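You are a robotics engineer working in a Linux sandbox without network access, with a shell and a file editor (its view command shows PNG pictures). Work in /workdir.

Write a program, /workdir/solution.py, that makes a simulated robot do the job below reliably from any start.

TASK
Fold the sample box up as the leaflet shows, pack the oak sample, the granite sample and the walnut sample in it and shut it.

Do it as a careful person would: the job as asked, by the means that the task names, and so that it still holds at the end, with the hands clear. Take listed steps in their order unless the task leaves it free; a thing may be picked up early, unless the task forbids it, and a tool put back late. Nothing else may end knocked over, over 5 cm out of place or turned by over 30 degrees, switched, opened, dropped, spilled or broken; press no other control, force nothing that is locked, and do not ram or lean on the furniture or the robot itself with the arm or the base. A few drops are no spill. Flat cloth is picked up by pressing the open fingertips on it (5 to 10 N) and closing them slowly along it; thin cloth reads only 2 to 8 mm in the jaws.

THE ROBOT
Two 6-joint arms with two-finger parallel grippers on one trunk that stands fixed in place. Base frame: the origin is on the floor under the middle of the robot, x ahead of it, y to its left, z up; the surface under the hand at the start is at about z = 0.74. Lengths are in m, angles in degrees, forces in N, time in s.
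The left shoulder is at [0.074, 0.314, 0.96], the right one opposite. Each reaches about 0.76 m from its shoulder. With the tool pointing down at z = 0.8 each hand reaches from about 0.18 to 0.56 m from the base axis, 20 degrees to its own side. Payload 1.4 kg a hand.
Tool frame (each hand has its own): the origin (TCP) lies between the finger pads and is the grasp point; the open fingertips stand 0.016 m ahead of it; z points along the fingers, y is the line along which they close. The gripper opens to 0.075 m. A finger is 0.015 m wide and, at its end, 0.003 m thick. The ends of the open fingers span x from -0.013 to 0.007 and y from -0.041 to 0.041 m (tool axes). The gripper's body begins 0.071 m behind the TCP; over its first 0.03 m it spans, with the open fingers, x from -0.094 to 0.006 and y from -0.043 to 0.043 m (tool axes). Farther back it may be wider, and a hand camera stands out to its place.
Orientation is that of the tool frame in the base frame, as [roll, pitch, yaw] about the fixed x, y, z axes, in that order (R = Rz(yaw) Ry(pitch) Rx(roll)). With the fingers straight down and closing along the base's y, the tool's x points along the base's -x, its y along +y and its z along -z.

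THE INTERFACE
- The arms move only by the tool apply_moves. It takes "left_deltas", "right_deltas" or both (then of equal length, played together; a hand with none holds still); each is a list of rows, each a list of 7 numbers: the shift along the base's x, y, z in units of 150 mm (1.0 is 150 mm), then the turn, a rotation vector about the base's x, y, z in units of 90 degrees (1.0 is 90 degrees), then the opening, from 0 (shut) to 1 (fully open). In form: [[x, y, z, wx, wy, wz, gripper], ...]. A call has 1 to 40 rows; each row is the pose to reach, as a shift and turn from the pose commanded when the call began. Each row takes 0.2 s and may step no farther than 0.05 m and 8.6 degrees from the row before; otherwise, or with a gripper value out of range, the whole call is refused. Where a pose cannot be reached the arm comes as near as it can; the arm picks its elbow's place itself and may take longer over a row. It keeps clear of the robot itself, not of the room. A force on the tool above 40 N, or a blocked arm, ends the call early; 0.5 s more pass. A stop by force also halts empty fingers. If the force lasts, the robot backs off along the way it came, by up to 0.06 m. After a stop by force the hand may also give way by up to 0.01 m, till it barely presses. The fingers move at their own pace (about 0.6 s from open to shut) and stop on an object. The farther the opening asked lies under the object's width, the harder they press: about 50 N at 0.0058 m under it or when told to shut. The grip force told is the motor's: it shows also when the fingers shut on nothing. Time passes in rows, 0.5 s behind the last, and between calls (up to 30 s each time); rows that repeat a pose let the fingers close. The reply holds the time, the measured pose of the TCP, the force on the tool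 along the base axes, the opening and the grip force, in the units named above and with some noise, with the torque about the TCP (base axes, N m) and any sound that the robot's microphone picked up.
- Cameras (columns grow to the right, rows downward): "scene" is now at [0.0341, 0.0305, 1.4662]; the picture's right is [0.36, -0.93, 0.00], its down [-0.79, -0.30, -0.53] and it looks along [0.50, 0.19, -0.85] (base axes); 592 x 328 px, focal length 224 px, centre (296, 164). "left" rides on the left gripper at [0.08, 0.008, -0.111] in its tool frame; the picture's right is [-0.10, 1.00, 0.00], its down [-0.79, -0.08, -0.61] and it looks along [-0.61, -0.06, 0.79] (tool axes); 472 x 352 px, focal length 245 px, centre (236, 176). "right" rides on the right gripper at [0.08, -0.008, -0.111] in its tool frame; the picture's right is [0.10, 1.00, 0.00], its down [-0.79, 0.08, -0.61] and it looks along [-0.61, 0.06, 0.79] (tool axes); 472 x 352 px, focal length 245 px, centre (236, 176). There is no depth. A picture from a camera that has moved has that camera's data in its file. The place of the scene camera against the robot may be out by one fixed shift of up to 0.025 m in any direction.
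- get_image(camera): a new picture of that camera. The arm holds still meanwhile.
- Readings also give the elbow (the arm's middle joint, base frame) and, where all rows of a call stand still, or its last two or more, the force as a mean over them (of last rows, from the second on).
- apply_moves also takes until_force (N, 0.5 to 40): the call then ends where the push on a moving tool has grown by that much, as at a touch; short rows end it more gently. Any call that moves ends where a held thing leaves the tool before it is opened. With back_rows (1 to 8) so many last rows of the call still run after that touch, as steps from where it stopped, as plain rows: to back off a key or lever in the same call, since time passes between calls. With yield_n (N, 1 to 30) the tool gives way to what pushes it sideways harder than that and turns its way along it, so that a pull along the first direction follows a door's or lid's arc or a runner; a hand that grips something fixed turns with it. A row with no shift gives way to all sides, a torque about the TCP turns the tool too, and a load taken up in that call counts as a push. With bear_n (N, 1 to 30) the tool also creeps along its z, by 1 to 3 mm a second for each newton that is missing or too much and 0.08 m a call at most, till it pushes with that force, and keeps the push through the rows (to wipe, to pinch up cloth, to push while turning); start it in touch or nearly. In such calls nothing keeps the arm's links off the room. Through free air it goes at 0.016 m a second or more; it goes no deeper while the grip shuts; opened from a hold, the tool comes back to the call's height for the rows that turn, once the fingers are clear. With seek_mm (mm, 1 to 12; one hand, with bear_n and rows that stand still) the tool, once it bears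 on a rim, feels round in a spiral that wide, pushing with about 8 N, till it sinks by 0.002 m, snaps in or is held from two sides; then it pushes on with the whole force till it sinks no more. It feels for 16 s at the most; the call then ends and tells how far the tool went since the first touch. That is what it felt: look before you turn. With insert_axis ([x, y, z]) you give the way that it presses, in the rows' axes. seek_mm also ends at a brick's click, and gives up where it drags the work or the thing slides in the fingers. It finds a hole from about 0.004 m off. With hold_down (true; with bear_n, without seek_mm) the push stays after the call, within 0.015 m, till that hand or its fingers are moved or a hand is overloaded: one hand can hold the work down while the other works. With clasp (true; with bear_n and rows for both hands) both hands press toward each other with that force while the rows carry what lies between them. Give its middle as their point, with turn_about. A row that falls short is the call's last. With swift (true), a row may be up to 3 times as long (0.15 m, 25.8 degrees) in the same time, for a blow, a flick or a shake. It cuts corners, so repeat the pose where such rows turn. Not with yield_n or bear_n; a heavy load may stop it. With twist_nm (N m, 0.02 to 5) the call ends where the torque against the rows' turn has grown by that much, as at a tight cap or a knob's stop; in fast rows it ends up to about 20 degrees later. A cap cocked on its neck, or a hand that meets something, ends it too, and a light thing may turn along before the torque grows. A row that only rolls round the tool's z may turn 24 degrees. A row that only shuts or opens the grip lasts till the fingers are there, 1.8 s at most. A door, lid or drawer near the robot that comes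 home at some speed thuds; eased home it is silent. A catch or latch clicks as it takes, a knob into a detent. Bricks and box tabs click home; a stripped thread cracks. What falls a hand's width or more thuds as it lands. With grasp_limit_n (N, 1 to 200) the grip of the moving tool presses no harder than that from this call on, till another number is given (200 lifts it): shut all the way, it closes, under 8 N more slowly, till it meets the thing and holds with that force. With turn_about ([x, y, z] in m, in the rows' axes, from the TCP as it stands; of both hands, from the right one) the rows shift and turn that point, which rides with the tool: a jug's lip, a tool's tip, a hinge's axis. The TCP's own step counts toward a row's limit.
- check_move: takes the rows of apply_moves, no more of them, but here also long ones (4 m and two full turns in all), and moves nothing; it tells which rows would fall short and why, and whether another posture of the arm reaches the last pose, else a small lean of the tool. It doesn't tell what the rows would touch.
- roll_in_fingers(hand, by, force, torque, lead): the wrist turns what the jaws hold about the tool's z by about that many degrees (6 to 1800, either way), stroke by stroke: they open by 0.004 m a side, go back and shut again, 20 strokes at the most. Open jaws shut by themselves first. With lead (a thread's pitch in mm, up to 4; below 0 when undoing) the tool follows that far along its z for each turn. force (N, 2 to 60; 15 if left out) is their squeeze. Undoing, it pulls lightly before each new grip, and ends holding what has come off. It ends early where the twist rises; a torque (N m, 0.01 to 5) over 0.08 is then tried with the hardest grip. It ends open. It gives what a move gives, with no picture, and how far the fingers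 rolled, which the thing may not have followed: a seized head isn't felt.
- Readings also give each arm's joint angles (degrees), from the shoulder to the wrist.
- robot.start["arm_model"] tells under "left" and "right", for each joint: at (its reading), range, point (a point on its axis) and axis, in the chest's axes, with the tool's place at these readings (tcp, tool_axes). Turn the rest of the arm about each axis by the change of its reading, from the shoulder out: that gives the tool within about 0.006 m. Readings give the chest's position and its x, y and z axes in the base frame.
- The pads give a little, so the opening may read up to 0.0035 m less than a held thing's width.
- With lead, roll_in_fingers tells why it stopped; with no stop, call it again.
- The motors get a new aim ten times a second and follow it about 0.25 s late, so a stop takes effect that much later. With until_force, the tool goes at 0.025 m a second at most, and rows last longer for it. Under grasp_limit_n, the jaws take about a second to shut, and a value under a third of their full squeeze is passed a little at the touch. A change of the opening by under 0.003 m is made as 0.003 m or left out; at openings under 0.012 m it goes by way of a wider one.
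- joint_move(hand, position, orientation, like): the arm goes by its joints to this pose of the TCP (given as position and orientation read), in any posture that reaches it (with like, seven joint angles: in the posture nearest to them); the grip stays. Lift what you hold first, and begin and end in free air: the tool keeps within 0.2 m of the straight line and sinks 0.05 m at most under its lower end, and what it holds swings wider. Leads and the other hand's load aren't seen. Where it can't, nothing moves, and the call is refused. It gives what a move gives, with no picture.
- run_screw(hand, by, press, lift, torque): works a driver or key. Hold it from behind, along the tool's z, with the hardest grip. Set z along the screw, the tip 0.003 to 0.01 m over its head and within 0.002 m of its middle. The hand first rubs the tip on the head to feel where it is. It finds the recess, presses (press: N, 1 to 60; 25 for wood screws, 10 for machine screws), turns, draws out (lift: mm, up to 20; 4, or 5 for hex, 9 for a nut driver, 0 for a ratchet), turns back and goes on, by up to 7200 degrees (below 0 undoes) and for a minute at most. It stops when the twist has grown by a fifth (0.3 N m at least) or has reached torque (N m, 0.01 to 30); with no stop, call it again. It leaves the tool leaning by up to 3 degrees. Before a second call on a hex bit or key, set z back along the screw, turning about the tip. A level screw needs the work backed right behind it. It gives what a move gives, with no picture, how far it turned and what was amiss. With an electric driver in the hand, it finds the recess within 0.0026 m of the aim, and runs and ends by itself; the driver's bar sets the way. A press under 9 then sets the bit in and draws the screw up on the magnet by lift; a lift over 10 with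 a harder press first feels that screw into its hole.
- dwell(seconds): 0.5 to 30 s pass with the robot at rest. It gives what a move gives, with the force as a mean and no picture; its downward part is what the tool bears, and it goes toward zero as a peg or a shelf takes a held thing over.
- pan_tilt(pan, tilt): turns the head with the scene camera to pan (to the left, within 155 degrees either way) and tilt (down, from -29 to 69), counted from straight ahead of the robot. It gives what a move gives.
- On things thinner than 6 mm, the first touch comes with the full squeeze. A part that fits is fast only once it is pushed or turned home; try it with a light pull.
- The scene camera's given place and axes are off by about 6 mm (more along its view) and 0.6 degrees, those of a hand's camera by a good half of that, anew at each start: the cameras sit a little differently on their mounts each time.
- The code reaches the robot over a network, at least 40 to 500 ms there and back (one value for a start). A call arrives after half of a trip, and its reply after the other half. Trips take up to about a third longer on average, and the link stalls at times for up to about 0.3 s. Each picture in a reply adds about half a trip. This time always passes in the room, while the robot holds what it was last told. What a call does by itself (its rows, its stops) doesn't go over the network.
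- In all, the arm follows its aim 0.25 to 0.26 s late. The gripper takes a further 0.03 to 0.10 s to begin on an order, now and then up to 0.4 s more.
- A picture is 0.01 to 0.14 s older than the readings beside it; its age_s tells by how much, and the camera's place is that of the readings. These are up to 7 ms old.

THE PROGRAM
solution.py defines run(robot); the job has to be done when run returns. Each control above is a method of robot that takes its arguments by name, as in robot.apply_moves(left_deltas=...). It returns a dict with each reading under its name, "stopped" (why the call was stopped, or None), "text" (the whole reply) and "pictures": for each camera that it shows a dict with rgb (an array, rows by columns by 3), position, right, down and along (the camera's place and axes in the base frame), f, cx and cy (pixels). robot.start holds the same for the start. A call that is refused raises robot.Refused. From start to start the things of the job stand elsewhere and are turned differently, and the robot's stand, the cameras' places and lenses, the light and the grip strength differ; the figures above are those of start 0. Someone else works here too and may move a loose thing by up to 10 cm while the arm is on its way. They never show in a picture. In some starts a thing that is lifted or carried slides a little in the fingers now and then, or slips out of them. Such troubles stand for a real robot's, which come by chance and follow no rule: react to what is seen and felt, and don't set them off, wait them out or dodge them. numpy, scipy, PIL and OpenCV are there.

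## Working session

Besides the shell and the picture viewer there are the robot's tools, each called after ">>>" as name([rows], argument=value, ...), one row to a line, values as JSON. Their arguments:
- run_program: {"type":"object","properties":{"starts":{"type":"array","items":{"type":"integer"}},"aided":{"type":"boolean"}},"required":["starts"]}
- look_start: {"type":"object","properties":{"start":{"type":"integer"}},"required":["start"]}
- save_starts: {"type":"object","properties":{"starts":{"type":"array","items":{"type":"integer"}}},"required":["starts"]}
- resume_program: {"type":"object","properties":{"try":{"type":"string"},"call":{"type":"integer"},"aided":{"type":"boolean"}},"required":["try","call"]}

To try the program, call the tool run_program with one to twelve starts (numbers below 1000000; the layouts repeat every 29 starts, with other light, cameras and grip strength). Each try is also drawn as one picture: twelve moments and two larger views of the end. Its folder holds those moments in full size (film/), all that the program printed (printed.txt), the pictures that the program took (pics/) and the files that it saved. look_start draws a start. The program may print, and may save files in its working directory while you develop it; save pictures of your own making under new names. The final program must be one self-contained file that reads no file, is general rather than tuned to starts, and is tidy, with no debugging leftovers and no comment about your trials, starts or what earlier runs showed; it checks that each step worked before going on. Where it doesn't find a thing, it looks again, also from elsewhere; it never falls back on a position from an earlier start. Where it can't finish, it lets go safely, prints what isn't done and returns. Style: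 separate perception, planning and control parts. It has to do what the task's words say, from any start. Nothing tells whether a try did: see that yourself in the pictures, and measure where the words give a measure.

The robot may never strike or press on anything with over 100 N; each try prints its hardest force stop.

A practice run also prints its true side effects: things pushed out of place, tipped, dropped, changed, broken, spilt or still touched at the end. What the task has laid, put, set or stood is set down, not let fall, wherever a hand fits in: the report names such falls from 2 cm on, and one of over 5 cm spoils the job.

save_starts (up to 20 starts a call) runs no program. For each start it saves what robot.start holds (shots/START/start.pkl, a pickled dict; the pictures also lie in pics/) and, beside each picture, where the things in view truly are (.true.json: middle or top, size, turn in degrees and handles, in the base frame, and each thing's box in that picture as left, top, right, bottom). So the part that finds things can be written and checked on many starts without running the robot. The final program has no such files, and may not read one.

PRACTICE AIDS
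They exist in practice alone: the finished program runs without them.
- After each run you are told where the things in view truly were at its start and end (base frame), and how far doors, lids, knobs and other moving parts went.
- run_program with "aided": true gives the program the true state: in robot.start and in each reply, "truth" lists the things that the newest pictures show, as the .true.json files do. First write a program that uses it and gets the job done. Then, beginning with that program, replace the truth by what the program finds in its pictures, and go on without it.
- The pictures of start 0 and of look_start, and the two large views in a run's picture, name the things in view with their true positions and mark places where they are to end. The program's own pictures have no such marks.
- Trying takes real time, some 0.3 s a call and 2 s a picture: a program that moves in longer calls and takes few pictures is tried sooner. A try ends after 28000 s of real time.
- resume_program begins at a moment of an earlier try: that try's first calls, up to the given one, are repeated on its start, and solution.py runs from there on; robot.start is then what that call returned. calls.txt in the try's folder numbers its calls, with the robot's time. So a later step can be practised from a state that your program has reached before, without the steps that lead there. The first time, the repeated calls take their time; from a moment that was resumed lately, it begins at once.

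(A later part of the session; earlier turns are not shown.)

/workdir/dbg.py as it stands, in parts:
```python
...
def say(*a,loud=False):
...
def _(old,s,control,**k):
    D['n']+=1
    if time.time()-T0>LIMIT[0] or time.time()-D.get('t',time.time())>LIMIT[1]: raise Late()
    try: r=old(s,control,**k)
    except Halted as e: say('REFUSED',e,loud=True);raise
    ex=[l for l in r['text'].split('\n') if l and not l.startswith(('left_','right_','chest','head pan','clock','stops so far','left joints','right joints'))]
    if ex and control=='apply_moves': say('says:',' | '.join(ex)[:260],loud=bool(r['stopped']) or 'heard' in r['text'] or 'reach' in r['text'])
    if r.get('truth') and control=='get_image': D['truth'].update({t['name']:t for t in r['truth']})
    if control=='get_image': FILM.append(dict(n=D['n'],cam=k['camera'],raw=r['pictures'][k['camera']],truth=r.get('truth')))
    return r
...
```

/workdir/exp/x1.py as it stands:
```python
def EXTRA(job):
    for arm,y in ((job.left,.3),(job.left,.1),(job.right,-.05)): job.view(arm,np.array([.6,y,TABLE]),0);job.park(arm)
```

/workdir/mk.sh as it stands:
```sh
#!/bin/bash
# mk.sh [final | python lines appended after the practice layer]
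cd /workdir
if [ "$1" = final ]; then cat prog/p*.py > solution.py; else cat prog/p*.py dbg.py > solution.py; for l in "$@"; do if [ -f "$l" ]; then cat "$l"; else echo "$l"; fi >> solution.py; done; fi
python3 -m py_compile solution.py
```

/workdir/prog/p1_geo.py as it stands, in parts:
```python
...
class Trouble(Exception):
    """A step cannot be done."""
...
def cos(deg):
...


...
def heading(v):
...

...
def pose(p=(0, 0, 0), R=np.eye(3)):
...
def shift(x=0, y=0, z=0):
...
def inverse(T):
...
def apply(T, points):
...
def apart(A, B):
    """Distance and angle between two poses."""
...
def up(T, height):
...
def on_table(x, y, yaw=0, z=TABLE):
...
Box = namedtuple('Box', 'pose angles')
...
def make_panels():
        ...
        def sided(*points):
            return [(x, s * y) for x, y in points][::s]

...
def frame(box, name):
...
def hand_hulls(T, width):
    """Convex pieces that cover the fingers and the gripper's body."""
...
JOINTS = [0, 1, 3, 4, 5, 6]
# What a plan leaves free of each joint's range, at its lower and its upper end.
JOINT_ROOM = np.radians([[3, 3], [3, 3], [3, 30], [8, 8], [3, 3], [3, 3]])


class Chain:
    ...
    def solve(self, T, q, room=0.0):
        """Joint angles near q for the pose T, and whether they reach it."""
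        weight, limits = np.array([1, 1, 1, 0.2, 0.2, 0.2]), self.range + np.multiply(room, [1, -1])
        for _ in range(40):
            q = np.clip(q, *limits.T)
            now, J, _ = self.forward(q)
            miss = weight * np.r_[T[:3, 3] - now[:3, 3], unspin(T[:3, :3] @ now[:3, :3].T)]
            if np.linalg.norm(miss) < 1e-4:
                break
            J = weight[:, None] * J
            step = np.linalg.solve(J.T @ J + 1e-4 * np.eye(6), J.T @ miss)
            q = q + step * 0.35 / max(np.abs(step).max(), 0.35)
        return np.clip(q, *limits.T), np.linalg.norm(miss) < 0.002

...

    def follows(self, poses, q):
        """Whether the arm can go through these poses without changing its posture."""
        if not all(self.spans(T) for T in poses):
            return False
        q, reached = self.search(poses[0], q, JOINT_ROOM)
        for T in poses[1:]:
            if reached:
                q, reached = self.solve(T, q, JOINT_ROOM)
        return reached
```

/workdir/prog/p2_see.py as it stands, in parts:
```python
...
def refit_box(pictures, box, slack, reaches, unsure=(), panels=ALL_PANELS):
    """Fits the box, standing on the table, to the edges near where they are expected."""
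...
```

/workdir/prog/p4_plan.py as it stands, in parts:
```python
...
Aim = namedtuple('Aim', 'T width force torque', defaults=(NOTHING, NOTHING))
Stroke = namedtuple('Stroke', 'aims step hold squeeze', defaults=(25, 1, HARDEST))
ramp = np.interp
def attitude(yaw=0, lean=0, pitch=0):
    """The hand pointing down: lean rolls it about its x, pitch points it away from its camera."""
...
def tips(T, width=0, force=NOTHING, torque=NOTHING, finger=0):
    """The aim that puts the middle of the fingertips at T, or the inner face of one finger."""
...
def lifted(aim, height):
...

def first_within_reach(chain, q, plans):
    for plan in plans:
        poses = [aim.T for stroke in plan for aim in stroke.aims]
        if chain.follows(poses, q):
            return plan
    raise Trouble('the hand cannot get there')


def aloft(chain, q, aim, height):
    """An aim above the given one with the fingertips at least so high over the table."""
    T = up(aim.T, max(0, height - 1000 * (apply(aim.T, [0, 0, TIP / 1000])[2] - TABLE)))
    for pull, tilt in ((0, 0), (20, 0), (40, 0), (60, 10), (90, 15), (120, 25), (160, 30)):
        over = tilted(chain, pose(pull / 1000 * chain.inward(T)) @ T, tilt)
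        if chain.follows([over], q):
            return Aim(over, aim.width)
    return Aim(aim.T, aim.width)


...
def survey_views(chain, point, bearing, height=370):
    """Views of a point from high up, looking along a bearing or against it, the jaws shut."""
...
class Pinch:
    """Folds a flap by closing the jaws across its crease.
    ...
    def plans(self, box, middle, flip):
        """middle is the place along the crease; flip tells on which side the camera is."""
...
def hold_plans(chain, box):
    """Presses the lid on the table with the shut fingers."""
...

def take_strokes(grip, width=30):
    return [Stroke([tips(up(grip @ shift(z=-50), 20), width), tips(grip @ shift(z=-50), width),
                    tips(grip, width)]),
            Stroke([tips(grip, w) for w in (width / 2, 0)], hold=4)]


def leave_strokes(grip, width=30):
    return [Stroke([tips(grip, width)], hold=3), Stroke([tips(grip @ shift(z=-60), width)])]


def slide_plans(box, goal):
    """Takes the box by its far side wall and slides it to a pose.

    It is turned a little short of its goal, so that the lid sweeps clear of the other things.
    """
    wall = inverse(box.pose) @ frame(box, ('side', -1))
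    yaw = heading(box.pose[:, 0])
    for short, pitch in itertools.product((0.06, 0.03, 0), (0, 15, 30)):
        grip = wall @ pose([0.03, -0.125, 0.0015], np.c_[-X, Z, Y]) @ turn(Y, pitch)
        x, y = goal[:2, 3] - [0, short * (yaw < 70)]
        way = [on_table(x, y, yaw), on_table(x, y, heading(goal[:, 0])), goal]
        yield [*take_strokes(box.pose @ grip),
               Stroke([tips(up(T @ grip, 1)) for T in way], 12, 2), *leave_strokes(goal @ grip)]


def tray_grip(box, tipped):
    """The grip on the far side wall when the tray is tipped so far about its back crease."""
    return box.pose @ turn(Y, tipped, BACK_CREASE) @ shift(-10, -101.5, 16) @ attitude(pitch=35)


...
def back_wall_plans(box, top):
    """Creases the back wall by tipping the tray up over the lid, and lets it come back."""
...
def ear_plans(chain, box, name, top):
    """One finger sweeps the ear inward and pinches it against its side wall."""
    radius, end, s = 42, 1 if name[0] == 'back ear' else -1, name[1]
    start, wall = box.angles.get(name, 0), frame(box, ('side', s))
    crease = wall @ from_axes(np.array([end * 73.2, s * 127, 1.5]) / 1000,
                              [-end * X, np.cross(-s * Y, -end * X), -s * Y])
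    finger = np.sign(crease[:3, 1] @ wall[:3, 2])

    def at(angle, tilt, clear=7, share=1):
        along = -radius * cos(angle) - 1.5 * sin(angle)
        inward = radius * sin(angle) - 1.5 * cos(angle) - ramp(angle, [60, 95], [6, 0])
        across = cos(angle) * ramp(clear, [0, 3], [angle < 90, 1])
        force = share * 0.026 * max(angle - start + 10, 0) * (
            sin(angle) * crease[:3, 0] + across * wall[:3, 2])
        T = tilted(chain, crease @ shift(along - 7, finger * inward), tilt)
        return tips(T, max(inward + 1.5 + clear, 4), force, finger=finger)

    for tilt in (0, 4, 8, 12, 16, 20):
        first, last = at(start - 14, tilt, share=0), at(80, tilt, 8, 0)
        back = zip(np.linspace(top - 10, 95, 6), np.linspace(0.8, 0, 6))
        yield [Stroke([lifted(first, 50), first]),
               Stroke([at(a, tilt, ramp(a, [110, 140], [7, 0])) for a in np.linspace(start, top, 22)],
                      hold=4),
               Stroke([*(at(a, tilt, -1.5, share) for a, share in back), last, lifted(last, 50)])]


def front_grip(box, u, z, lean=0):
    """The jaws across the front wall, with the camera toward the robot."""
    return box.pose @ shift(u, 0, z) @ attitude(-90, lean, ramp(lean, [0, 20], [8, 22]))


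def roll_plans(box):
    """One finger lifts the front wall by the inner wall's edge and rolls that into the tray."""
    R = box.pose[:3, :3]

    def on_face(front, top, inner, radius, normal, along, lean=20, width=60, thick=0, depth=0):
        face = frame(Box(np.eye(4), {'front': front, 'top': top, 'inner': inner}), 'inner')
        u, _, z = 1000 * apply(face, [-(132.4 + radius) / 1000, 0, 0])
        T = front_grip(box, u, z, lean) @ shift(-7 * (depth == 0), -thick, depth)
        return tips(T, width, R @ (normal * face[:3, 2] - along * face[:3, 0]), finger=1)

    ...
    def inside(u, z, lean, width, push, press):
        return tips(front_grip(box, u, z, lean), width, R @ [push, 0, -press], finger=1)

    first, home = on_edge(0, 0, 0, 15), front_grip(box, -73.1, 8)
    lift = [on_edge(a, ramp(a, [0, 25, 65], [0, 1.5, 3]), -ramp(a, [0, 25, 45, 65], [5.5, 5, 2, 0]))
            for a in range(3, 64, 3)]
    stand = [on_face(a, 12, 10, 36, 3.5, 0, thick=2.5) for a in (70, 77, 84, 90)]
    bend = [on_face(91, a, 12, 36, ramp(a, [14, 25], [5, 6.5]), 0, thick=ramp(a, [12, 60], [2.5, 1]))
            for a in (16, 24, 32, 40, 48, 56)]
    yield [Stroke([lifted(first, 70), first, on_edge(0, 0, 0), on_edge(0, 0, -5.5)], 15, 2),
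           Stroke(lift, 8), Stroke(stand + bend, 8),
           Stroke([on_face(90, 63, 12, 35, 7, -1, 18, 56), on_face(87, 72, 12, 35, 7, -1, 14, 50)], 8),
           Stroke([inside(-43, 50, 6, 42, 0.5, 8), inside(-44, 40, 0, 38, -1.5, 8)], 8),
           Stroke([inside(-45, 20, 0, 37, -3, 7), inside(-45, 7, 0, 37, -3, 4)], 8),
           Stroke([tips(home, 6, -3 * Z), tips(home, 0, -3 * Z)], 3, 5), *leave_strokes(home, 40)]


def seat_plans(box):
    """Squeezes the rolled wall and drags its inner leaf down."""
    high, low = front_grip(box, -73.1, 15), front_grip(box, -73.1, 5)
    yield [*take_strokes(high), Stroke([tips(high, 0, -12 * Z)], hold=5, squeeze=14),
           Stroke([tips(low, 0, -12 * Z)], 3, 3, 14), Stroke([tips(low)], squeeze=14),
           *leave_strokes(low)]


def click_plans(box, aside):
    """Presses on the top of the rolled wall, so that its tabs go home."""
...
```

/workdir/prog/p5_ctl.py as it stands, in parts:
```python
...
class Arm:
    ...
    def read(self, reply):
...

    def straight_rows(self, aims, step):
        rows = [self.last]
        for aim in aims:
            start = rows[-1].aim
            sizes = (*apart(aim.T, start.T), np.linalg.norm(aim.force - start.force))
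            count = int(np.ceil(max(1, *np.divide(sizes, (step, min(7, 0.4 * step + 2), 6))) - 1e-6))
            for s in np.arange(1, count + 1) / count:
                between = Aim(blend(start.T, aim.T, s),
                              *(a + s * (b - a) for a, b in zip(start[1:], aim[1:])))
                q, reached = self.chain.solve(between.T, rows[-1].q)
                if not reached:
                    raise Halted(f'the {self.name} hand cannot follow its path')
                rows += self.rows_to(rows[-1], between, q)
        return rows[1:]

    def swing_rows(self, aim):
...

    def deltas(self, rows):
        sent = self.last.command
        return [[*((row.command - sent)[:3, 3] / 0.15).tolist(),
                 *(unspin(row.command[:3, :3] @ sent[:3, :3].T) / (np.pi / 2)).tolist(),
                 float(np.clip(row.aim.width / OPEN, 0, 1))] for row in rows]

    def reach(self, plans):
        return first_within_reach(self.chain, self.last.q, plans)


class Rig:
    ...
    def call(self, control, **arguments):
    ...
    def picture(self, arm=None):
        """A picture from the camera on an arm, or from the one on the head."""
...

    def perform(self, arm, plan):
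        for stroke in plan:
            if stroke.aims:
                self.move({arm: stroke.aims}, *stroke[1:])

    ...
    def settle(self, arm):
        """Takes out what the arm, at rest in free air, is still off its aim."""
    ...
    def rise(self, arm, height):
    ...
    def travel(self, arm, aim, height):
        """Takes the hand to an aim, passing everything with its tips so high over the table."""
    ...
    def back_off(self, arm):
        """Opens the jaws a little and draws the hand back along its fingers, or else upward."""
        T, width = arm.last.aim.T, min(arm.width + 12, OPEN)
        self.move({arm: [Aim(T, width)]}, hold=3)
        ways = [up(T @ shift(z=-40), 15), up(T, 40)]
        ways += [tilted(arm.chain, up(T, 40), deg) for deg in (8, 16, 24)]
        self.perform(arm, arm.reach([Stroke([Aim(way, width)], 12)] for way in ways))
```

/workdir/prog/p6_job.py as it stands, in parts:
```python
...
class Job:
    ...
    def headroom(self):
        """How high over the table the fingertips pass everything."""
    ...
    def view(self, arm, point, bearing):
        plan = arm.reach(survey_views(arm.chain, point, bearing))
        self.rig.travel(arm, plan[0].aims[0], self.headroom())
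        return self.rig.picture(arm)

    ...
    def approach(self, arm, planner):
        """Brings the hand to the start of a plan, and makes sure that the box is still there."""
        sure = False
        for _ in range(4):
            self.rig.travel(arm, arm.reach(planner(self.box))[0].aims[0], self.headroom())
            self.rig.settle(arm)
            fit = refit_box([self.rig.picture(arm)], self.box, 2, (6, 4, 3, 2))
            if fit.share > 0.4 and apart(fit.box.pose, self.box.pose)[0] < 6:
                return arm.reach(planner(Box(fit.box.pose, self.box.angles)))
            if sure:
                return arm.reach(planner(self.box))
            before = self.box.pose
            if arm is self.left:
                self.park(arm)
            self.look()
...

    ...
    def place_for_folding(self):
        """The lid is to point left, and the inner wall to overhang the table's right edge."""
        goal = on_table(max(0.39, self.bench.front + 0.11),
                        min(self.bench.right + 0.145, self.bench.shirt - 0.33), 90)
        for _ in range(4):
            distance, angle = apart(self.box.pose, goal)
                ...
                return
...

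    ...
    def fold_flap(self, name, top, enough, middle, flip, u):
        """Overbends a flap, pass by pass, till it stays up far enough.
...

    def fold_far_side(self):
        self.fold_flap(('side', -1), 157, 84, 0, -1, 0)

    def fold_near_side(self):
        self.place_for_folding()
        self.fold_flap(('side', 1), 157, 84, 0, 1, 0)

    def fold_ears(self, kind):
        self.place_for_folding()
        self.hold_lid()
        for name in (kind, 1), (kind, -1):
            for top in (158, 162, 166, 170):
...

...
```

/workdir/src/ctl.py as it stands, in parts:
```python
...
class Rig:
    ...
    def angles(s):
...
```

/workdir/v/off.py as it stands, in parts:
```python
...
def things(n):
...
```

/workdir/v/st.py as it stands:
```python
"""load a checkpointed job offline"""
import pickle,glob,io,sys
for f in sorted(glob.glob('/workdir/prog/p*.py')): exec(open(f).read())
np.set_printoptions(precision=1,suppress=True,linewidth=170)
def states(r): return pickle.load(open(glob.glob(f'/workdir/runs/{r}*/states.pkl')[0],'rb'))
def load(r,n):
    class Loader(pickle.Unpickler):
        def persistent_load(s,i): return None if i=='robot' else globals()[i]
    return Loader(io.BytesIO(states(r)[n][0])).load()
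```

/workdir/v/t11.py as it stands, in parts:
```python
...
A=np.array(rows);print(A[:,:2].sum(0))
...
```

```bash
cd /workdir; cat >> v/t11.py <<'E'
print()
b=A[:,0]>0
def best(v):
    th=np.unique(v);e=[((v<t)!=b).sum() for t in th];return min(e),round(th[np.argmin(e)]),round(v[b].max())
res=[]
for x in range(-110,120,11):
  for z in range(-200,20,15):
    for y in (0,30,55):
        P=np.array([apply(T,np.array([[x,y,z],[x,-y,z]])/1000) for q,T,t in O])
        res.append((best(1000*P[...,0].min(1)),'x',x,y,z))
        for c in ((.06,-.3),(0,-.3),(0,0),(.06,-.2)): res.append((best(1000*np.hypot(*(P[...,:2]-c).transpose(2,0,1)).min(1)),c,x,y,z))
res.sort(key=lambda r:r[0][0]);print(*res[:6],sep='\n')
H=[np.concatenate(hand_hulls(T,75)) for q,T,t in O]
for z0 in (.75,.78,.8,.83,.86,.9,1):
    print(z0,best(np.array([1000*h[h[:,2]<z0][:,0].min(initial=1) for h in H])),best(np.array([1000*np.hypot(*(h[h[:,2]<z0][:,:2]-(.06,-.3)).T).min(initial=1) for h in H])))
E
python3 v/t11.py | tail -14
```

```text
((np.int64(27), 246, 303), (0, -0.3), -44, 0, -95)
((np.int64(28), 247, 303), (0, -0.3), -44, 0, -65)
((np.int64(28), 244, 303), (0, -0.3), -44, 0, -50)
((np.int64(29), 246, 303), (0, -0.3), -44, 0, -110)
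((np.int64(29), 243, 303), (0, -0.3), -44, 0, -80)
((np.int64(30), 245, 292), (0, -0.3), -33, 0, -80)
0.75 (np.int64(57), 190, 1000) (np.int64(55), 139, 1000)
0.78 (np.int64(42), 181, 262) (np.int64(39), 136, 203)
0.8 (np.int64(41), 167, 256) (np.int64(40), 136, 197)
0.83 (np.int64(33), 162, 244) (np.int64(40), 123, 187)
0.86 (np.int64(31), 162, 236) (np.int64(38), 117, 179)
0.9 (np.int64(34), 162, 230) (np.int64(38), 119, 176)
1 (np.int64(34), 162, 230) (np.int64(38), 119, 176)
```

```bash
cd /workdir; python3 - <<'E'
s=open('prog/p1_geo.py').read()
s=s.replace('''# What a plan leaves free of each joint's range, at its lower and its upper end.
JOINT_ROOM = np.radians([[3, 3], [3, 3], [3, 30], [8, 8], [3, 3], [3, 3]])
''','')
s=s.replace("self.range + np.multiply(room, [1, -1])","self.range + [room, -room]")
s=s.replace('"""Joint angles near q for the pose T, and whether they reach it."""','"""Joint angles near q for the pose T, so far from their stops, and whether they reach it."""')
s=s.replace("def follows(self, poses, q):","def follows(self, poses, q, room=0.05):").replace("JOINT_ROOM","room")
open('prog/p1_geo.py','w').write(s)

s=open('prog/p4_plan.py').read()
old=s[s.index("def first_within_reach("):s.index("def aloft(")]
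new='''def moved(plan, T):
    return [stroke._replace(aims=[aim._replace(T=T @ aim.T) for aim in stroke.aims]) for stroke in plan]


def within_reach(chain, q, plan):
    """The harder a plan presses, the farther it has to keep the joints from their stops."""
    aims = [aim for stroke in plan for aim in stroke.aims]
    room = np.radians(3 + 0.2 * max(np.linalg.norm(aim.force) for aim in aims))
    return chain.follows([aim.T for aim in aims], q, room)


'''
s=s.replace(old,new)
s=s.replace('''def front_grip(box, u, z, lean=0):
    """The jaws across the front wall, with the camera toward the robot."""
    return box.pose @ shift(u, 0, z) @ attitude(-90, lean, ramp(lean, [0, 20], [8, 22]))


def roll_plans(box):
    """One finger lifts the front wall by the inner wall's edge and rolls that into the tray."""
    R = box.pose[:3, :3]
''','''def front_grip(box, u, z, lean=0, pitch=22):
    """The jaws across the front wall, with the camera toward the robot."""
    return box.pose @ shift(u, 0, z) @ attitude(-90, lean, ramp(lean, [0, 20], [8, pitch]))


def roll_plans(box):
    for pitch, aside in ((22, 0), (28, 0), (28, 15), (34, 15), (34, 30)):
        yield roll_plan(Box(box.pose @ shift(y=aside), box.angles), pitch)


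def roll_plan(box, pitch):
    """One finger lifts the front wall by the inner wall's edge and rolls that into the tray."""
    R = box.pose[:3, :3]
''')
s=s.replace("front_grip(box, u, z, lean) @ shift(-7","front_grip(box, u, z, lean, pitch) @ shift(-7").replace("tips(front_grip(box, u, z, lean), width, R @ [push","tips(front_grip(box, u, z, lean, pitch), width, R @ [push")
a=s.index("    yield [Stroke([lifted(first, 70)");b=s.index("def seat_plans")
s=s[:a]+s[a:b].replace("    yield [","    return [").replace("\n           ","\n            ")+s[b:]
s=s.replace("for tilt in (0, 4, 8, 12, 16, 20):\n        first, last","for tilt in (0, 4, -4, 8, -8, 12, -12, 16, 20):\n        first, last")
open('prog/p4_plan.py','w').write(s)

s=open('prog/p5_ctl.py').read()
old=s[s.index("    def straight_rows("):s.index("    def deltas(")]
new=old.replace("def straight_rows(self, aims, step):\n        rows = [self.last]","def straight_rows(self, aims, step, after=None):\n        rows = [after or self.last]")
s=s.replace(old,new)
s=s.replace('''    def reach(self, plans):
        return first_within_reach(self.chain, self.last.q, plans)

''','')
s=s.replace('''    def perform(self, arm, plan):''','''    def clear(self, arm, plan):
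        """Whether the robot finds that a plan's commands keep clear of its body and its other arm."""
        rows = arm.swing_rows(plan[0].aims[0])
        start = len(rows) - 1
        for stroke in plan:
            rows += arm.straight_rows(stroke.aims, 40, rows[-1])
        some = [*np.linspace(0, start, 8), *np.linspace(start, len(rows) - 1, 32)]
        deltas = arm.deltas([rows[i] for i in sorted(set(map(round, some)))])
        return 'fall short' not in self.call('check_move', **{f'{arm.name}_deltas': deltas})['text']

    def choose(self, arm, plans):
        """The first plan that the arm can carry out."""
        for plan in plans:
            if within_reach(arm.chain, arm.last.q, plan) and self.clear(arm, plan):
                return plan
        raise Trouble(f'the {arm.name} hand cannot get there')

    def perform(self, arm, plan):''')
s=s.replace("self.perform(arm, arm.reach([Stroke([Aim(way, width)], 12)] for way in ways))","self.perform(arm, self.choose(arm, ([Stroke([Aim(way, width)], 12)] for way in ways)))")
open('prog/p5_ctl.py','w').write(s)

s=open('prog/p6_job.py').read()
s=s.replace("plan = arm.reach(survey_views(arm.chain, point, bearing))","plan = self.rig.choose(arm, survey_views(arm.chain, point, bearing))")
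old=s[s.index("        sure = False\n"):s.index("            before = self.box.pose\n            if arm is self.left")]
new='''        sure = False
        for _ in range(4):
            self.rig.rise(arm, self.headroom())
            plan = self.rig.choose(arm, planner(self.box))
            self.rig.travel(arm, plan[0].aims[0], self.headroom())
            self.rig.settle(arm)
            fit = refit_box([self.rig.picture(arm)], self.box, 2, (6, 4, 3, 2))
            if fit.share > 0.4 and apart(fit.box.pose, self.box.pose)[0] < 6:
                return moved(plan, fit.box.pose @ inverse(self.box.pose))
            if sure:
                return plan
'''
s=s.replace(old,new)
s=s.replace('''        goal = on_table(max(0.39, self.bench.front + 0.11),
                        min(self.bench.right + 0.145, self.bench.shirt - 0.33), 90)
''','''        y = min(self.bench.right + 0.145, self.bench.shirt - 0.33)
        goal = on_table(max(ramp(y, [-0.47, -0.42, -0.37], [0.36, 0.385, 0.405]),
                            self.bench.front + 0.11), y, 90)
''')
old=s[s.index("    def fold_far_side("):s.index("    def fold_ears(")]
new='''    def fold_far_side(self):
        """The side is first raised where the blank lies, to have a handle for sliding it."""
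        self.fold_flap(('side', -1), 132, 56, 0, -1, 0)
        self.place_for_folding()
        self.fold_flap(('side', -1), 157, 84, 0, -1, 0)

    def fold_near_side(self):
        self.place_for_folding()
        self.fold_flap(('side', 1), 157, 84, 0, 1, 0)

'''
s=s.replace(old,new)
open('prog/p6_job.py','w').write(s)
s=open('prog/p4_plan.py').read()
s=s.replace("    wall = inverse(box.pose) @ frame(box, ('side', -1))\n","    wall = frame(Box(np.eye(4), {('side', -1): max(box.angles['side', -1], 74)}), ('side', -1))\n")
open('prog/p4_plan.py','w').write(s)
E
cat > v/t9.py <<'E'
exec(open('/workdir/v/st.py').read())
j=load('067_start2',108);R,L=j.right,j.left
def idx(arm,plans):
    for i,plan in enumerate(plans):
        if within_reach(arm.chain,arm.last.q,plan): return i
    return '-'
sides={('side',1):85,('side',-1):85}
for x,y in ((.36,-.47),(.375,-.48),(.385,-.42),(.405,-.37),(.405,-.32),(.405,-.27)):
    B=on_table(x,y,90);b=Box(B,{});o=[]
    for s in (1,-1):
        o.append([idx(R,Pinch(('side',s),a,157).plans(b,0,s)) for a in (0,18,30,70,82)])
    b=Box(B,sides);o.append([idx(R,ear_plans(R.chain,b,(k,s),160)) for k in ('front ear','back ear') for s in (1,-1)])
    o.append([idx(L,hold_plans(L.chain,b)),idx(R,roll_plans(b)),idx(R,seat_plans(b)),idx(R,click_plans(b,0)),idx(R,back_wall_plans(b,92))])
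    for s in (1,-1): o.append([idx(R,Pinch(('wing',s),a,166).plans(b,208,s)) for a in (0,20,65,85)])
    o.append([idx(R,Pinch('tuck',a,120).plans(b,30,1)) for a in (0,20,40)])
    o.append([idx(R,slide_plans(Box(on_table(.45,y+.12,yaw),{('side',-1):60}),B)) for yaw in (-35,10)])
    print(x,y,*[''.join(f'{v:>3}' for v in r)+' |' for r in o])
E
python3 v/t9.py
```

```text
0.36 -0.47  12 12 12 12 12 |  12 12 12 12 12 |   0  5  -  0 |   0  2  0  0 14 |   0  0  0  0 |   0  0  0  0 |   0  0  0 |   -  - |
0.375 -0.48  12 12 12 12 12 |  12 12 12 12 12 |   0  7  -  0 |   0  4  0  0 14 |   0  0  0  0 |   0  0  0  0 |   0  0  0 |   -  - |
0.385 -0.42  12 12 12  0  0 |   0  0  0  0  0 |   0  3  0  0 |   0  0  0  0  8 |   0  0  0  0 |   0  0  0  0 |   0  0  0 |   -  - |
0.405 -0.37   0  0  0  0  0 |   0  0  0  0  0 |   0  3  0  0 |   0  0  0  0  4 |   0  0  0  0 |   0  0  0  0 |   0  0  0 |   -  - |
0.405 -0.32   0  0  0  0  0 |   0  0  0  0  0 |   0  1  0  0 |   0  0  0  0  3 |   0  0  1  0 |   1  0  0  0 |   0  0  0 |   -  - |
0.405 -0.27   0  0  0  0  0 |   0  0  0  0  0 |   0  0  0  1 |   0  0  0  0  6 |   0  2  3  1 |   4  2  0  0 |   0  0  0 |   -  - |
```

```bash
cd /workdir; python3 - <<'E'
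s=open('prog/p4_plan.py').read()
old=s[s.index("def take_strokes("):s.index("def tray_grip(")]
new='''def take_strokes(grip, width=30):
    return [Stroke([tips(up(grip @ shift(z=-50), 20), width), tips(grip @ shift(z=-50), width),
                    tips(grip, width)]),
            Stroke([tips(grip, w) for w in (width / 2, 0)], hold=4)]


def leave_strokes(grip, width=30):
    return [Stroke([tips(grip, w) for w in np.linspace(0, width, 5)[1:]], hold=2),
            Stroke([tips(grip @ shift(z=-60), width)])]


def slide_plans(box, goal):
    """Takes the box by its far side wall and slides it to a pose.

    It is turned a little short of its goal, so that the lid sweeps clear of the other things.
    """
    yaw, outward = heading(box.pose[:, 0]), 35 * cos(box.angles['side', -1])
    for short, pitch in itertools.product((0.06, 0.03, 0), (0, -15, -30)):
        grip = shift(30, -101.5 - outward, 22) @ attitude(pitch=pitch)
        x, y = goal[:2, 3] - [0, short * (yaw < 60)]
        way = [on_table(x, y, yaw), on_table(x, y, heading(goal[:, 0])), goal]
        yield [*take_strokes(box.pose @ grip, 50),
               Stroke([tips(up(T @ grip, 1)) for T in way], 12, 2), *leave_strokes(goal @ grip, 50)]


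'''
s=s.replace(old,new);open('prog/p4_plan.py','w').write(s)
s=open('prog/p6_job.py').read()
old=s[s.index("        goal = on_table(max(ramp(y"):s.index("        for _ in range(4):\n            distance, angle = apart(self.box.pose, goal)\n            if distance < 22 and angle < 7")]
new='''        x, yaw = (ramp(y, [-0.47, -0.42, -0.37], at) for at in ([0.37, 0.39, 0.405], [78, 84, 90]))
        goal = on_table(max(x, self.bench.front + 0.11), y, yaw)
'''
s=s.replace(old,new);open('prog/p6_job.py','w').write(s)
E
sed -i 's/for x,y in ((.36.*/for x,y,w in ((.37,-.47,78),(.38,-.48,83),(.36,-.46,73),(.39,-.42,84),(.39,-.42,80),(.405,-.37,90),(.405,-.37,85),(.405,-.32,90),(.4,-.27,90)):/; s/on_table(x,y,90)/on_table(x,y,w)/; s/print(x,y,/print(x,y,w,/' v/t9.py; python3 v/t9.py
```

```text
0.37 -0.47 78   0  0  0  0  0 |   0  0  0  0  0 |   0  5  0  0 |   0  0  0  0  8 |   0  0  0  0 |   0  0  0  0 |   0  0  0 |   0  3 |
0.38 -0.48 83  12 12 12 12 12 |   0  0  0  0  0 |   0  7  0  0 |   0  1  0  0 13 |   0  0  0  0 |   0  0  0  0 |   0  0  0 |   0  - |
0.36 -0.46 73   0  0  0  0  0 |   0  0  0  0  0 |   0  1  0  0 |   0  0  0  0  4 |   0  0  0  0 |   0  0  0  0 |   0  0  0 |   0  0 |
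0.39 -0.42 84   0  0  0  0  0 |   0  0  0  0  0 |   0  3  0  0 |   0  0  0  0  4 |   0  0  0  0 |   0  0  0  0 |   0  0  0 |   0  0 |
0.39 -0.42 80   0  0  0  0  0 |   0  0  0  0  0 |   0  3  0  0 |   0  0  0  0  7 |   0  0  0  0 |   0  0  0  0 |   0  0  0 |   0  0 |
0.405 -0.37 90   0  0  0  0  0 |   0  0  0  0  0 |   0  3  0  0 |   0  0  0  0  4 |   0  0  0  0 |   0  0  0  0 |   0  0  0 |   0  0 |
0.405 -0.37 85   0  0  0  0  0 |   0  0  0  0  0 |   0  3  0  0 |   0  0  0  0  3 |   0  0  1  0 |   0  0  0  0 |   0  0  0 |   0  0 |
0.405 -0.32 90   0  0  0  0  0 |   0  0  0  0  0 |   0  1  0  0 |   0  0  0  0  3 |   0  0  1  0 |   1  0  0  0 |   0  0  0 |   0  0 |
0.4 -0.27 90   0  0  0  0  0 |   0  0  0  0  0 |   0  0  0  1 |   0  0  0  0  6 |   0  1  3  1 |   4  1  0  0 |   0  0  0 |   0  0 |
```

```bash
cd /workdir; python3 - <<'E'
s=open('prog/p6_job.py').read()
s=s.replace("([0.37, 0.39, 0.405], [78, 84, 90])","([0.365, 0.39, 0.403], [75, 83, 89])");open('prog/p6_job.py','w').write(s)
s=open('dbg.py').read()
s=s.replace("    ex=[l for l in","    if control=='check_move' and 'short' in r['text']: say('check:',r['text'][:150])\n    ex=[l for l in");open('dbg.py','w').write(s)
E
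./mk.sh "PEEK=[4,5,7]" exp/x1.py
```

```text
(no output)
```

>>> run_program(starts=[2,17], aided=true)

```text
start 2: the program ran to its end; ended at 235 s after 143 calls; force stops 0; side effects: none; picture: runs/069_start2/film.png
truly, at the start (base frame, m): sample box middle [0.454, -0.297, 0.741], turned -126.0 degrees; oak sample middle [0.657, 0.135, 0.758], turned -178.0 degrees; sample box inside top [0.456, -0.298, 0.743], turned -126.0 degrees; granite sample middle [0.661, 0.029, 0.758], turned -178.0 degrees; walnut sample middle [0.665, -0.077, 0.758], turned -178.0 degrees; orange work t-shirt middle [0.437, 0.073, 0.751], its own corners (two of the hem, then the upper outer ends) [[0.392, 0.23, 0.749], [0.484, 0.23, 0.75], [0.537, 0.128, 0.75], [0.336, 0.128, 0.75]], the middle of its top edge [0.437, 0.256, 0.742], 28% lying open; sample box inner wall middle [0.328, -0.204, 0.741], turned to -0.0 degrees (shut 90.0, open 0.0); sample box wall top middle [0.35, -0.22, 0.741], turned to -0.0 degrees (shut 90.0, open 0.0); sample box front wall middle [0.373, -0.236, 0.741], turned to -0.0 degrees (shut 90.0, open 0.0); sample box right front ear middle [0.297, -0.337, 0.741], turned to -0.0 degrees (shut 90.0, open 0.0); sample box left front ear middle [0.447, -0.134, 0.741], turned to -0.0 degrees (shut 90.0, open 0.0); sample box right side middle [0.379, -0.398, 0.741], turned to 0.0 degrees (shut 90.0, open 0.0); sample box left side middle [0.529, -0.195, 0.741], turned to 0.0 degrees (shut 90.0, open 0.0); sample box back wall middle [0.536, -0.357, 0.741], turned to -0.0 degrees (shut 90.0, open 0.0); sample box right back ear middle [0.461, -0.458, 0.741], turned to 0.0 degrees (shut 90.0, open 0.0); sample box left back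 ear middle [0.61, -0.255, 0.741], turned to 0.0 degrees (shut 90.0, open 0.0)
truly, at the end (base frame, m): sample box middle [0.286, -0.392, 0.742], turned -16.0 degrees; oak sample middle [0.657, 0.135, 0.758], turned -178.0 degrees; sample box inside top [0.286, -0.39, 0.743], turned -16.0 degrees; granite sample middle [0.661, 0.029, 0.758], turned -178.0 degrees; walnut sample middle [0.665, -0.077, 0.758], turned -178.0 degrees; sample box right back ear middle [0.418, -0.326, 0.765], turned to -9.1 degrees (shut 90.0, open 0.0); sample box right side middle [0.385, -0.421, 0.766], turned to 84.4 degrees (shut 90.0, open 0.0); sample box back wall middle [0.314, -0.294, 0.742], turned to -0.0 degrees (shut 90.0, open 0.0); sample box lid middle [0.341, -0.202, 0.741], turned to 0.0 degrees (shut 90.0, open 0.0); sample box right lid wing middle [0.453, -0.232, 0.742], turned to 0.0 degrees (shut 90.0, open 0.0); sample box right front ear middle [0.361, -0.52, 0.765], turned to -9.0 degrees (shut 90.0, open 0.0); sample box left back ear middle [0.193, -0.259, 0.742], turned to 0.1 degrees (shut 90.0, open 0.0); sample box front wall middle [0.257, -0.489, 0.742], turned to 0.0 degrees (shut 90.0, open 0.0); sample box left side middle [0.165, -0.356, 0.742], turned to 0.1 degrees (shut 90.0, open 0.0); sample box left lid wing middle [0.231, -0.167, 0.742], turned to 0.3 degrees (shut 90.0, open 0.0); sample box lid flap middle [0.367, -0.114, 0.742], turned to 0.0 degrees (shut 90.0, open 0.0)
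truly, parts that move: sample box inner wall turns from 90 (shut) to 0 (open) degrees: -0 at the start, -0 to -0 on the way, -0 at the end; sample box wall top turns from 90 (shut) to 0 (open) degrees: -0 at the start, -0 to -0 on the way, 0 at the end; sample box front wall turns from 90 (shut) to 0 (open) degrees: -0 at the start, -0 to 0.4 on the way, 0 at the end; sample box right front ear turns from 90 (shut) to 0 (open) degrees: -0 at the start, -9 to 0.1 on the way, -9 at the end; sample box left front ear turns from 90 (shut) to 0 (open) degrees: -0 at the start, -0 to 0.4 on the way, 0.3 at the end; sample box right side turns from 90 (shut) to 0 (open) degrees: 0 at the start, 0 to 133.4 on the way, 84.4 at the end; sample box left side turns from 90 (shut) to 0 (open) degrees: 0 at the start, 0 to 0.1 on the way, 0.1 at the end; sample box back wall turns from 90 (shut) to 0 (open) degrees: -0 at the start, -0 to 0.1 on the way, -0 at the end
[104] says: stopped in row 24 (right hand): the arm was blocked (hand on something outside); the commanded pose is now the measured one
[123] says: stopped in row 21 (right hand): the arm was blocked (hand on something outside); the commanded pose is now the measured one
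[143] TROUBLE the right hand cannot get there ['fold_near_side:1434', 'place_for_folding:1386', 'work:1328', 'approach:1311', 'choose:1181']
[143] GAVE UP in 2 the right hand cannot get there
0@0 1@27 2@134 303s

start 17: the program ran to its end; ended at 463 s after 288 calls; force stops 0; side effects: sample box lid is still touched; picture: runs/069_start17/film.png
truly, at the start (base frame, m): sample box middle [0.45, -0.129, 0.741], turned -120.0 degrees; oak sample middle [0.626, 0.289, 0.758], turned 178.0 degrees; sample box inside top [0.452, -0.13, 0.743], turned -120.0 degrees; granite sample middle [0.622, 0.183, 0.758], turned 178.0 degrees; walnut sample middle [0.619, 0.077, 0.758], turned 178.0 degrees; sample box wall top middle [0.339, -0.064, 0.741], turned to -0.0 degrees (shut 90.0, open 0.0); sample box front wall middle [0.363, -0.078, 0.741], turned to -0.0 degrees (shut 90.0, open 0.0); sample box inner wall middle [0.315, -0.05, 0.741], turned to -0.0 degrees (shut 90.0, open 0.0); sample box right front ear middle [0.298, -0.186, 0.741], turned to -0.0 degrees (shut 90.0, open 0.0); sample box right side middle [0.387, -0.238, 0.741], turned to 0.0 degrees (shut 90.0, open 0.0); sample box left front ear middle [0.426, 0.031, 0.741], turned to -0.0 degrees (shut 90.0, open 0.0); orange work t-shirt middle [0.437, 0.223, 0.751], its own corners (two of the hem, then the upper outer ends) [[0.391, 0.38, 0.749], [0.483, 0.38, 0.75], [0.537, 0.278, 0.75], [0.336, 0.278, 0.75]], the middle of its top edge [0.437, 0.406, 0.742], 28% lying open; sample box left side middle [0.514, -0.02, 0.741], turned to 0.0 degrees (shut 90.0, open 0.0); sample box back wall middle [0.538, -0.18, 0.741], turned to -0.0 degrees (shut 90.0, open 0.0);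 sample box right back ear middle [0.474, -0.289, 0.741], turned to 0.0 degrees (shut 90.0, open 0.0); sample box left back ear middle [0.601, -0.071, 0.741], turned to 0.0 degrees (shut 90.0, open 0.0)
truly, at the end (base frame, m): sample box middle [0.435, -0.272, 0.742], turned -1.0 degrees; oak sample middle [0.626, 0.289, 0.758], turned 178.0 degrees; sample box inside top [0.436, -0.271, 0.743], turned -1.0 degrees; granite sample middle [0.622, 0.183, 0.758], turned 178.0 degrees; walnut sample middle [0.619, 0.077, 0.758], turned 178.0 degrees; sample box lid flap middle [0.441, 0.017, 0.741], turned to 0.0 degrees (shut 90.0, open 0.0); sample box lid middle [0.439, -0.075, 0.741], turned to 0.0 degrees (shut 90.0, open 0.0); sample box left lid wing middle [0.324, -0.07, 0.742], turned to 0.0 degrees (shut 90.0, open 0.0); sample box right lid wing middle [0.555, -0.074, 0.742], turned to 0.0 degrees (shut 90.0, open 0.0); sample box back wall middle [0.437, -0.171, 0.742], turned to -0.0 degrees (shut 90.0, open 0.0); sample box left back ear middle [0.33, -0.17, 0.766], turned to -7.7 degrees (shut 90.0, open 0.0); sample box right back ear middle [0.545, -0.174, 0.765], turned to -5.1 degrees (shut 90.0, open 0.0); orange work t-shirt middle [0.437, 0.223, 0.751], its own corners (two of the hem, then the upper outer ends) [[0.391, 0.38, 0.749], [0.483, 0.38, 0.75], [0.537, 0.278, 0.75], [0.336, 0.278, 0.75]], the middle of its top edge [0.437, 0.406, 0.742], 28% lying open; sample box left front ear middle [0.326, -0.372, 0.766], turned to -7.7 degrees (shut 90.0, open 0.0); sample box front wall middle [0.434, -0.374, 0.742], turned to 0.0 degrees (shut 90.0, open 0.0); sample box right front ear middle [0.541, -0.377, 0.765], turned to -4.7 degrees (shut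 90.0, open 0.0)
truly, parts that move: sample box wall top turns from 90 (shut) to 0 (open) degrees: -0 at the start, -0 to -0 on the way, -0 at the end; sample box front wall turns from 90 (shut) to 0 (open) degrees: -0 at the start, -0 to 0.2 on the way, 0 at the end; sample box inner wall turns from 90 (shut) to 0 (open) degrees: -0 at the start, -0 to -0 on the way, -0 at the end; sample box right front ear turns from 90 (shut) to 0 (open) degrees: -0 at the start, -4.7 to -0 on the way, -4.7 at the end; sample box right side turns from 90 (shut) to 0 (open) degrees: 0 at the start, 0 to 127.6 on the way, 81.7 at the end; sample box left front ear turns from 90 (shut) to 0 (open) degrees: -0 at the start, -26.3 to 0.5 on the way, -7.7 at the end; sample box left side turns from 90 (shut) to 0 (open) degrees: 0 at the start, 0 to 148.2 on the way, 84.9 at the end; sample box back wall turns from 90 (shut) to 0 (open) degrees: -0 at the start, -0.2 to 0.1 on the way, -0 at the end
[102] says: stopped in row 25 (right hand): the arm was blocked (hand on something outside); the commanded pose is now the measured one
[121] says: stopped in row 22 (right hand): the arm was blocked (hand on something outside); the commanded pose is now the measured one
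[288] TROUBLE the right hand cannot get there ['fold_ears:1444', 'work:1328', 'approach:1311', 'choose:1181']
[288] GAVE UP in 3 the right hand cannot get there
0@0 1@27 2@132 3@246 614s
```

```bash
cd /workdir; sed -n '/^\[6[0-9]\] look/,$p' runs/069_start2/log.txt | cut -c1-170 | grep -v track
```

```text
(no output)
```

```bash
cd /workdir; sed -n '/^\[7[0-9]\] look/,$p' runs/069_start17/log.txt | cut -c1-150 | grep -v track | awk -F'[][]' '$2<135 || !/ tip /'
```

```text
[76] look at 0.447 -0.119 -31 off [1.1 0.1] 0.1 t0 S- 64/65
[81]   hover 125 0.95 [-0.3 -0.9 -0.2]
[82]     r tip [  28 -119   22] err [-1 -1  0] [0 0 0] F [-1  1  3] w50/50 
[83]     r tip [  29 -114   24] err [0 3 2] [1 0 0] F [2 1 4] w2/0 
[85]     r tip [127 -78  25] err [-2 -2  2] [-1  0  0] F [-5 -5  1] w2/0 
[86]     r tip [130 -74  24] err [0 1 2] [0 0 0] F [-1 -3  1] w50/50 
[87]     r tip [129 -75  82] err [-1  0  0] [0 0 0] F [ 3  3 -2] w50/50 
[94] look at 0.408 -0.281 89 off [-1.4 -2.2] -0.1 t0
[94] pinch ('side', -1) 65->157 anchor 49
[99]   hover 67 0.91 [ 0.8 -0.6  0.1]
[100]     r tip [  4 -90  -3] err [ 3  1 -6] [ 0 -1  0] F [ 1 -3 26] w74/75 
[101]     r tip [  3 -80  -5] err [ 2  8 -8] [ 2 -1  0] F [ 1 -7 23] w59/59 
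[102] says: stopped in row 25 (right hand): the arm was blocked (hand on something outside); the commanded pose is now the measured one
[105]     r tip [  3 -39  51] err [  0  14 -15] [5 0 0] F [ 0 -4 -2] w31/31 
[113] look at 0.357 -0.278 86 off [-1.3 -3.4] 0.1 t0 S- 79/78
[113] pinch ('side', -1) 79->157 anchor 60
[118]   hover 80 0.91 [ 1.4 -0.1 -0. ]
[119]     r tip [  4 -77  -2] err [ 3  2 -5] [ 0 -1  0] F [ 0 -1 25] w74/75 
[120]     r tip [  4 -67  -4] err [ 2  9 -7] [ 2 -1  0] F [ 1 -6 23] w62/59 
[121] says: stopped in row 22 (right hand): the arm was blocked (hand on something outside); the commanded pose is now the measured one
[124]     r tip [  1 -20  49] err [ -3  18 -17] [5 1 0] F [ 0 -4 -1] w37/37 
[132] look at 0.291 -0.266 80 off [-0.8 -2.6] 0.0 t0 S- 84/83 FE- -3/-5 BE- -6/-5
[132] STEP 2 folding up the near side 313s
[137]   hover 117 0.83 [ 1.8  0.2 -0.2]
[149] look at 0.404 -0.275 88 off [-1.3 -2.1] -0.1 t0
[149] pinch ('side', 1) 0->50 anchor 18
[154]   hover 91 0.95 [1.5 0.8 0.2]
[165] look at 0.407 -0.275 88 off [-1. -2.] 0.0 t0 S+ 14/15
[165] pinch ('side', 1) 14->64 anchor 23
[170]   hover 68 0.79 [1.5 0.9 0.3]
[181] look at 0.417 -0.274 89 off [-1.2 -2.5] -0.5 t0 S+ 28/27
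[181] pinch ('side', 1) 28->133 anchor 27
[186]   hover 87 0.92 [1.4 0.6 0.2]
[198] look at 0.419 -0.274 89 off [-1.1 -2.6] -0.4 t0 S+ 62/61
[198] pinch ('side', 1) 62->157 anchor 47
[203]   hover 86 0.91 [1.5 0.6 0.2]
[214] look at 0.419 -0.274 89 off [-1.6 -2.5] -0.4 t0 S+ 77/77
[214] pinch ('side', 1) 77->157 anchor 59
[219]   hover 95 0.90 [1.5 0.8 0.1]
[230] look at 0.420 -0.274 89 off [-2.3 -2.2] -0.4 t0 S+ 83/82 FE+ -5/-5 BE+ -5/-5
[230] pinch ('side', 1) 83->159 anchor 64
[235]   hover 95 0.91 [1.3 0.6 0. ]
[246] look at 0.422 -0.274 89 off [-0.4 -2.3] -0.4 t0 S+ 85/85 FE+ -8/-8 BE+ -7/-8
[246] STEP 3 folding in the front ears 564s
[267] calibration 9 [-0.1  0.6  0.2  2.9  0.6 -0.4 -1.6 -6.4  0.7 -0.2 -0.7  0.  -0.3 -0.2  3.1 -0.3  0.2  0.4]
[273] look at 0.421 -0.273 89 off [-0.6 -1.3] -0.2 t0
[278]   hover 88 0.96 [ 0.4  1.3 -0.3]
[280] check: right hand would fall short: row 8, 9, 10, 11, 12, 13, 14, 15, 16, 17, 18, 19, 20, 36, 37, 38, 39 (row 8: joint 6 at its end (1 is at the
[281] check: right hand would fall short: row 8, 9, 10, 11, 12, 13, 14, 15, 16, 17, 18, 19, 20, 21, 31, 32, 35, 36, 37, 38, 39 (row 8: joint 6 at its 
[282] check: right hand would fall short: row 8, 9, 10, 11, 12, 13, 14, 15, 16, 17, 18, 19 (row 8: joint 6 at its end (1 is at the shoulder); short by
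[283] check: right hand would fall short: row 8, 9, 10, 11, 12, 13, 14, 15, 16, 17, 18, 19, 20, 21, 22, 29, 30, 31, 32, 34, 35, 36, 37, 38, 39 (row 8:
[284] check: right hand would fall short: row 8, 9, 10, 11, 12, 13, 14, 15, 16, 17, 18 (row 8: joint 6 at its end (1 is at the shoulder); short by 0.0
[285] check: right hand would fall short: row 8, 9, 10, 11, 12, 13, 14, 15, 16, 17, 18, 19, 20, 21, 22, 23, 29, 30, 31, 32, 33, 34, 35, 36, 37, 38, 39
[286] check: right hand would fall short: row 8, 9, 10, 11, 12, 13, 14, 15, 16 (row 8: joint 6 at its end (1 is at the shoulder); short by 0.009 m and
[287] check: right hand would fall short: row 8, 9, 10, 11, 12, 13, 14, 15, 16, 17, 18, 19, 20, 21, 22, 23, 24, 29, 30, 31, 32, 33, 34, 35, 36, 37, 38
[288] check: right hand would fall short: row 8, 9, 10, 11, 12, 13, 14, 15, 16, 17, 18, 19, 20, 21, 22, 23, 24, 28, 29, 30, 31, 32, 33, 34, 35, 36, 37
[288] TROUBLE the right hand cannot get there ['fold_ears:1444', 'work:1328', 'approach:1311', 'choose:1181']
[288] GAVE UP in 3 the right hand cannot get there
```

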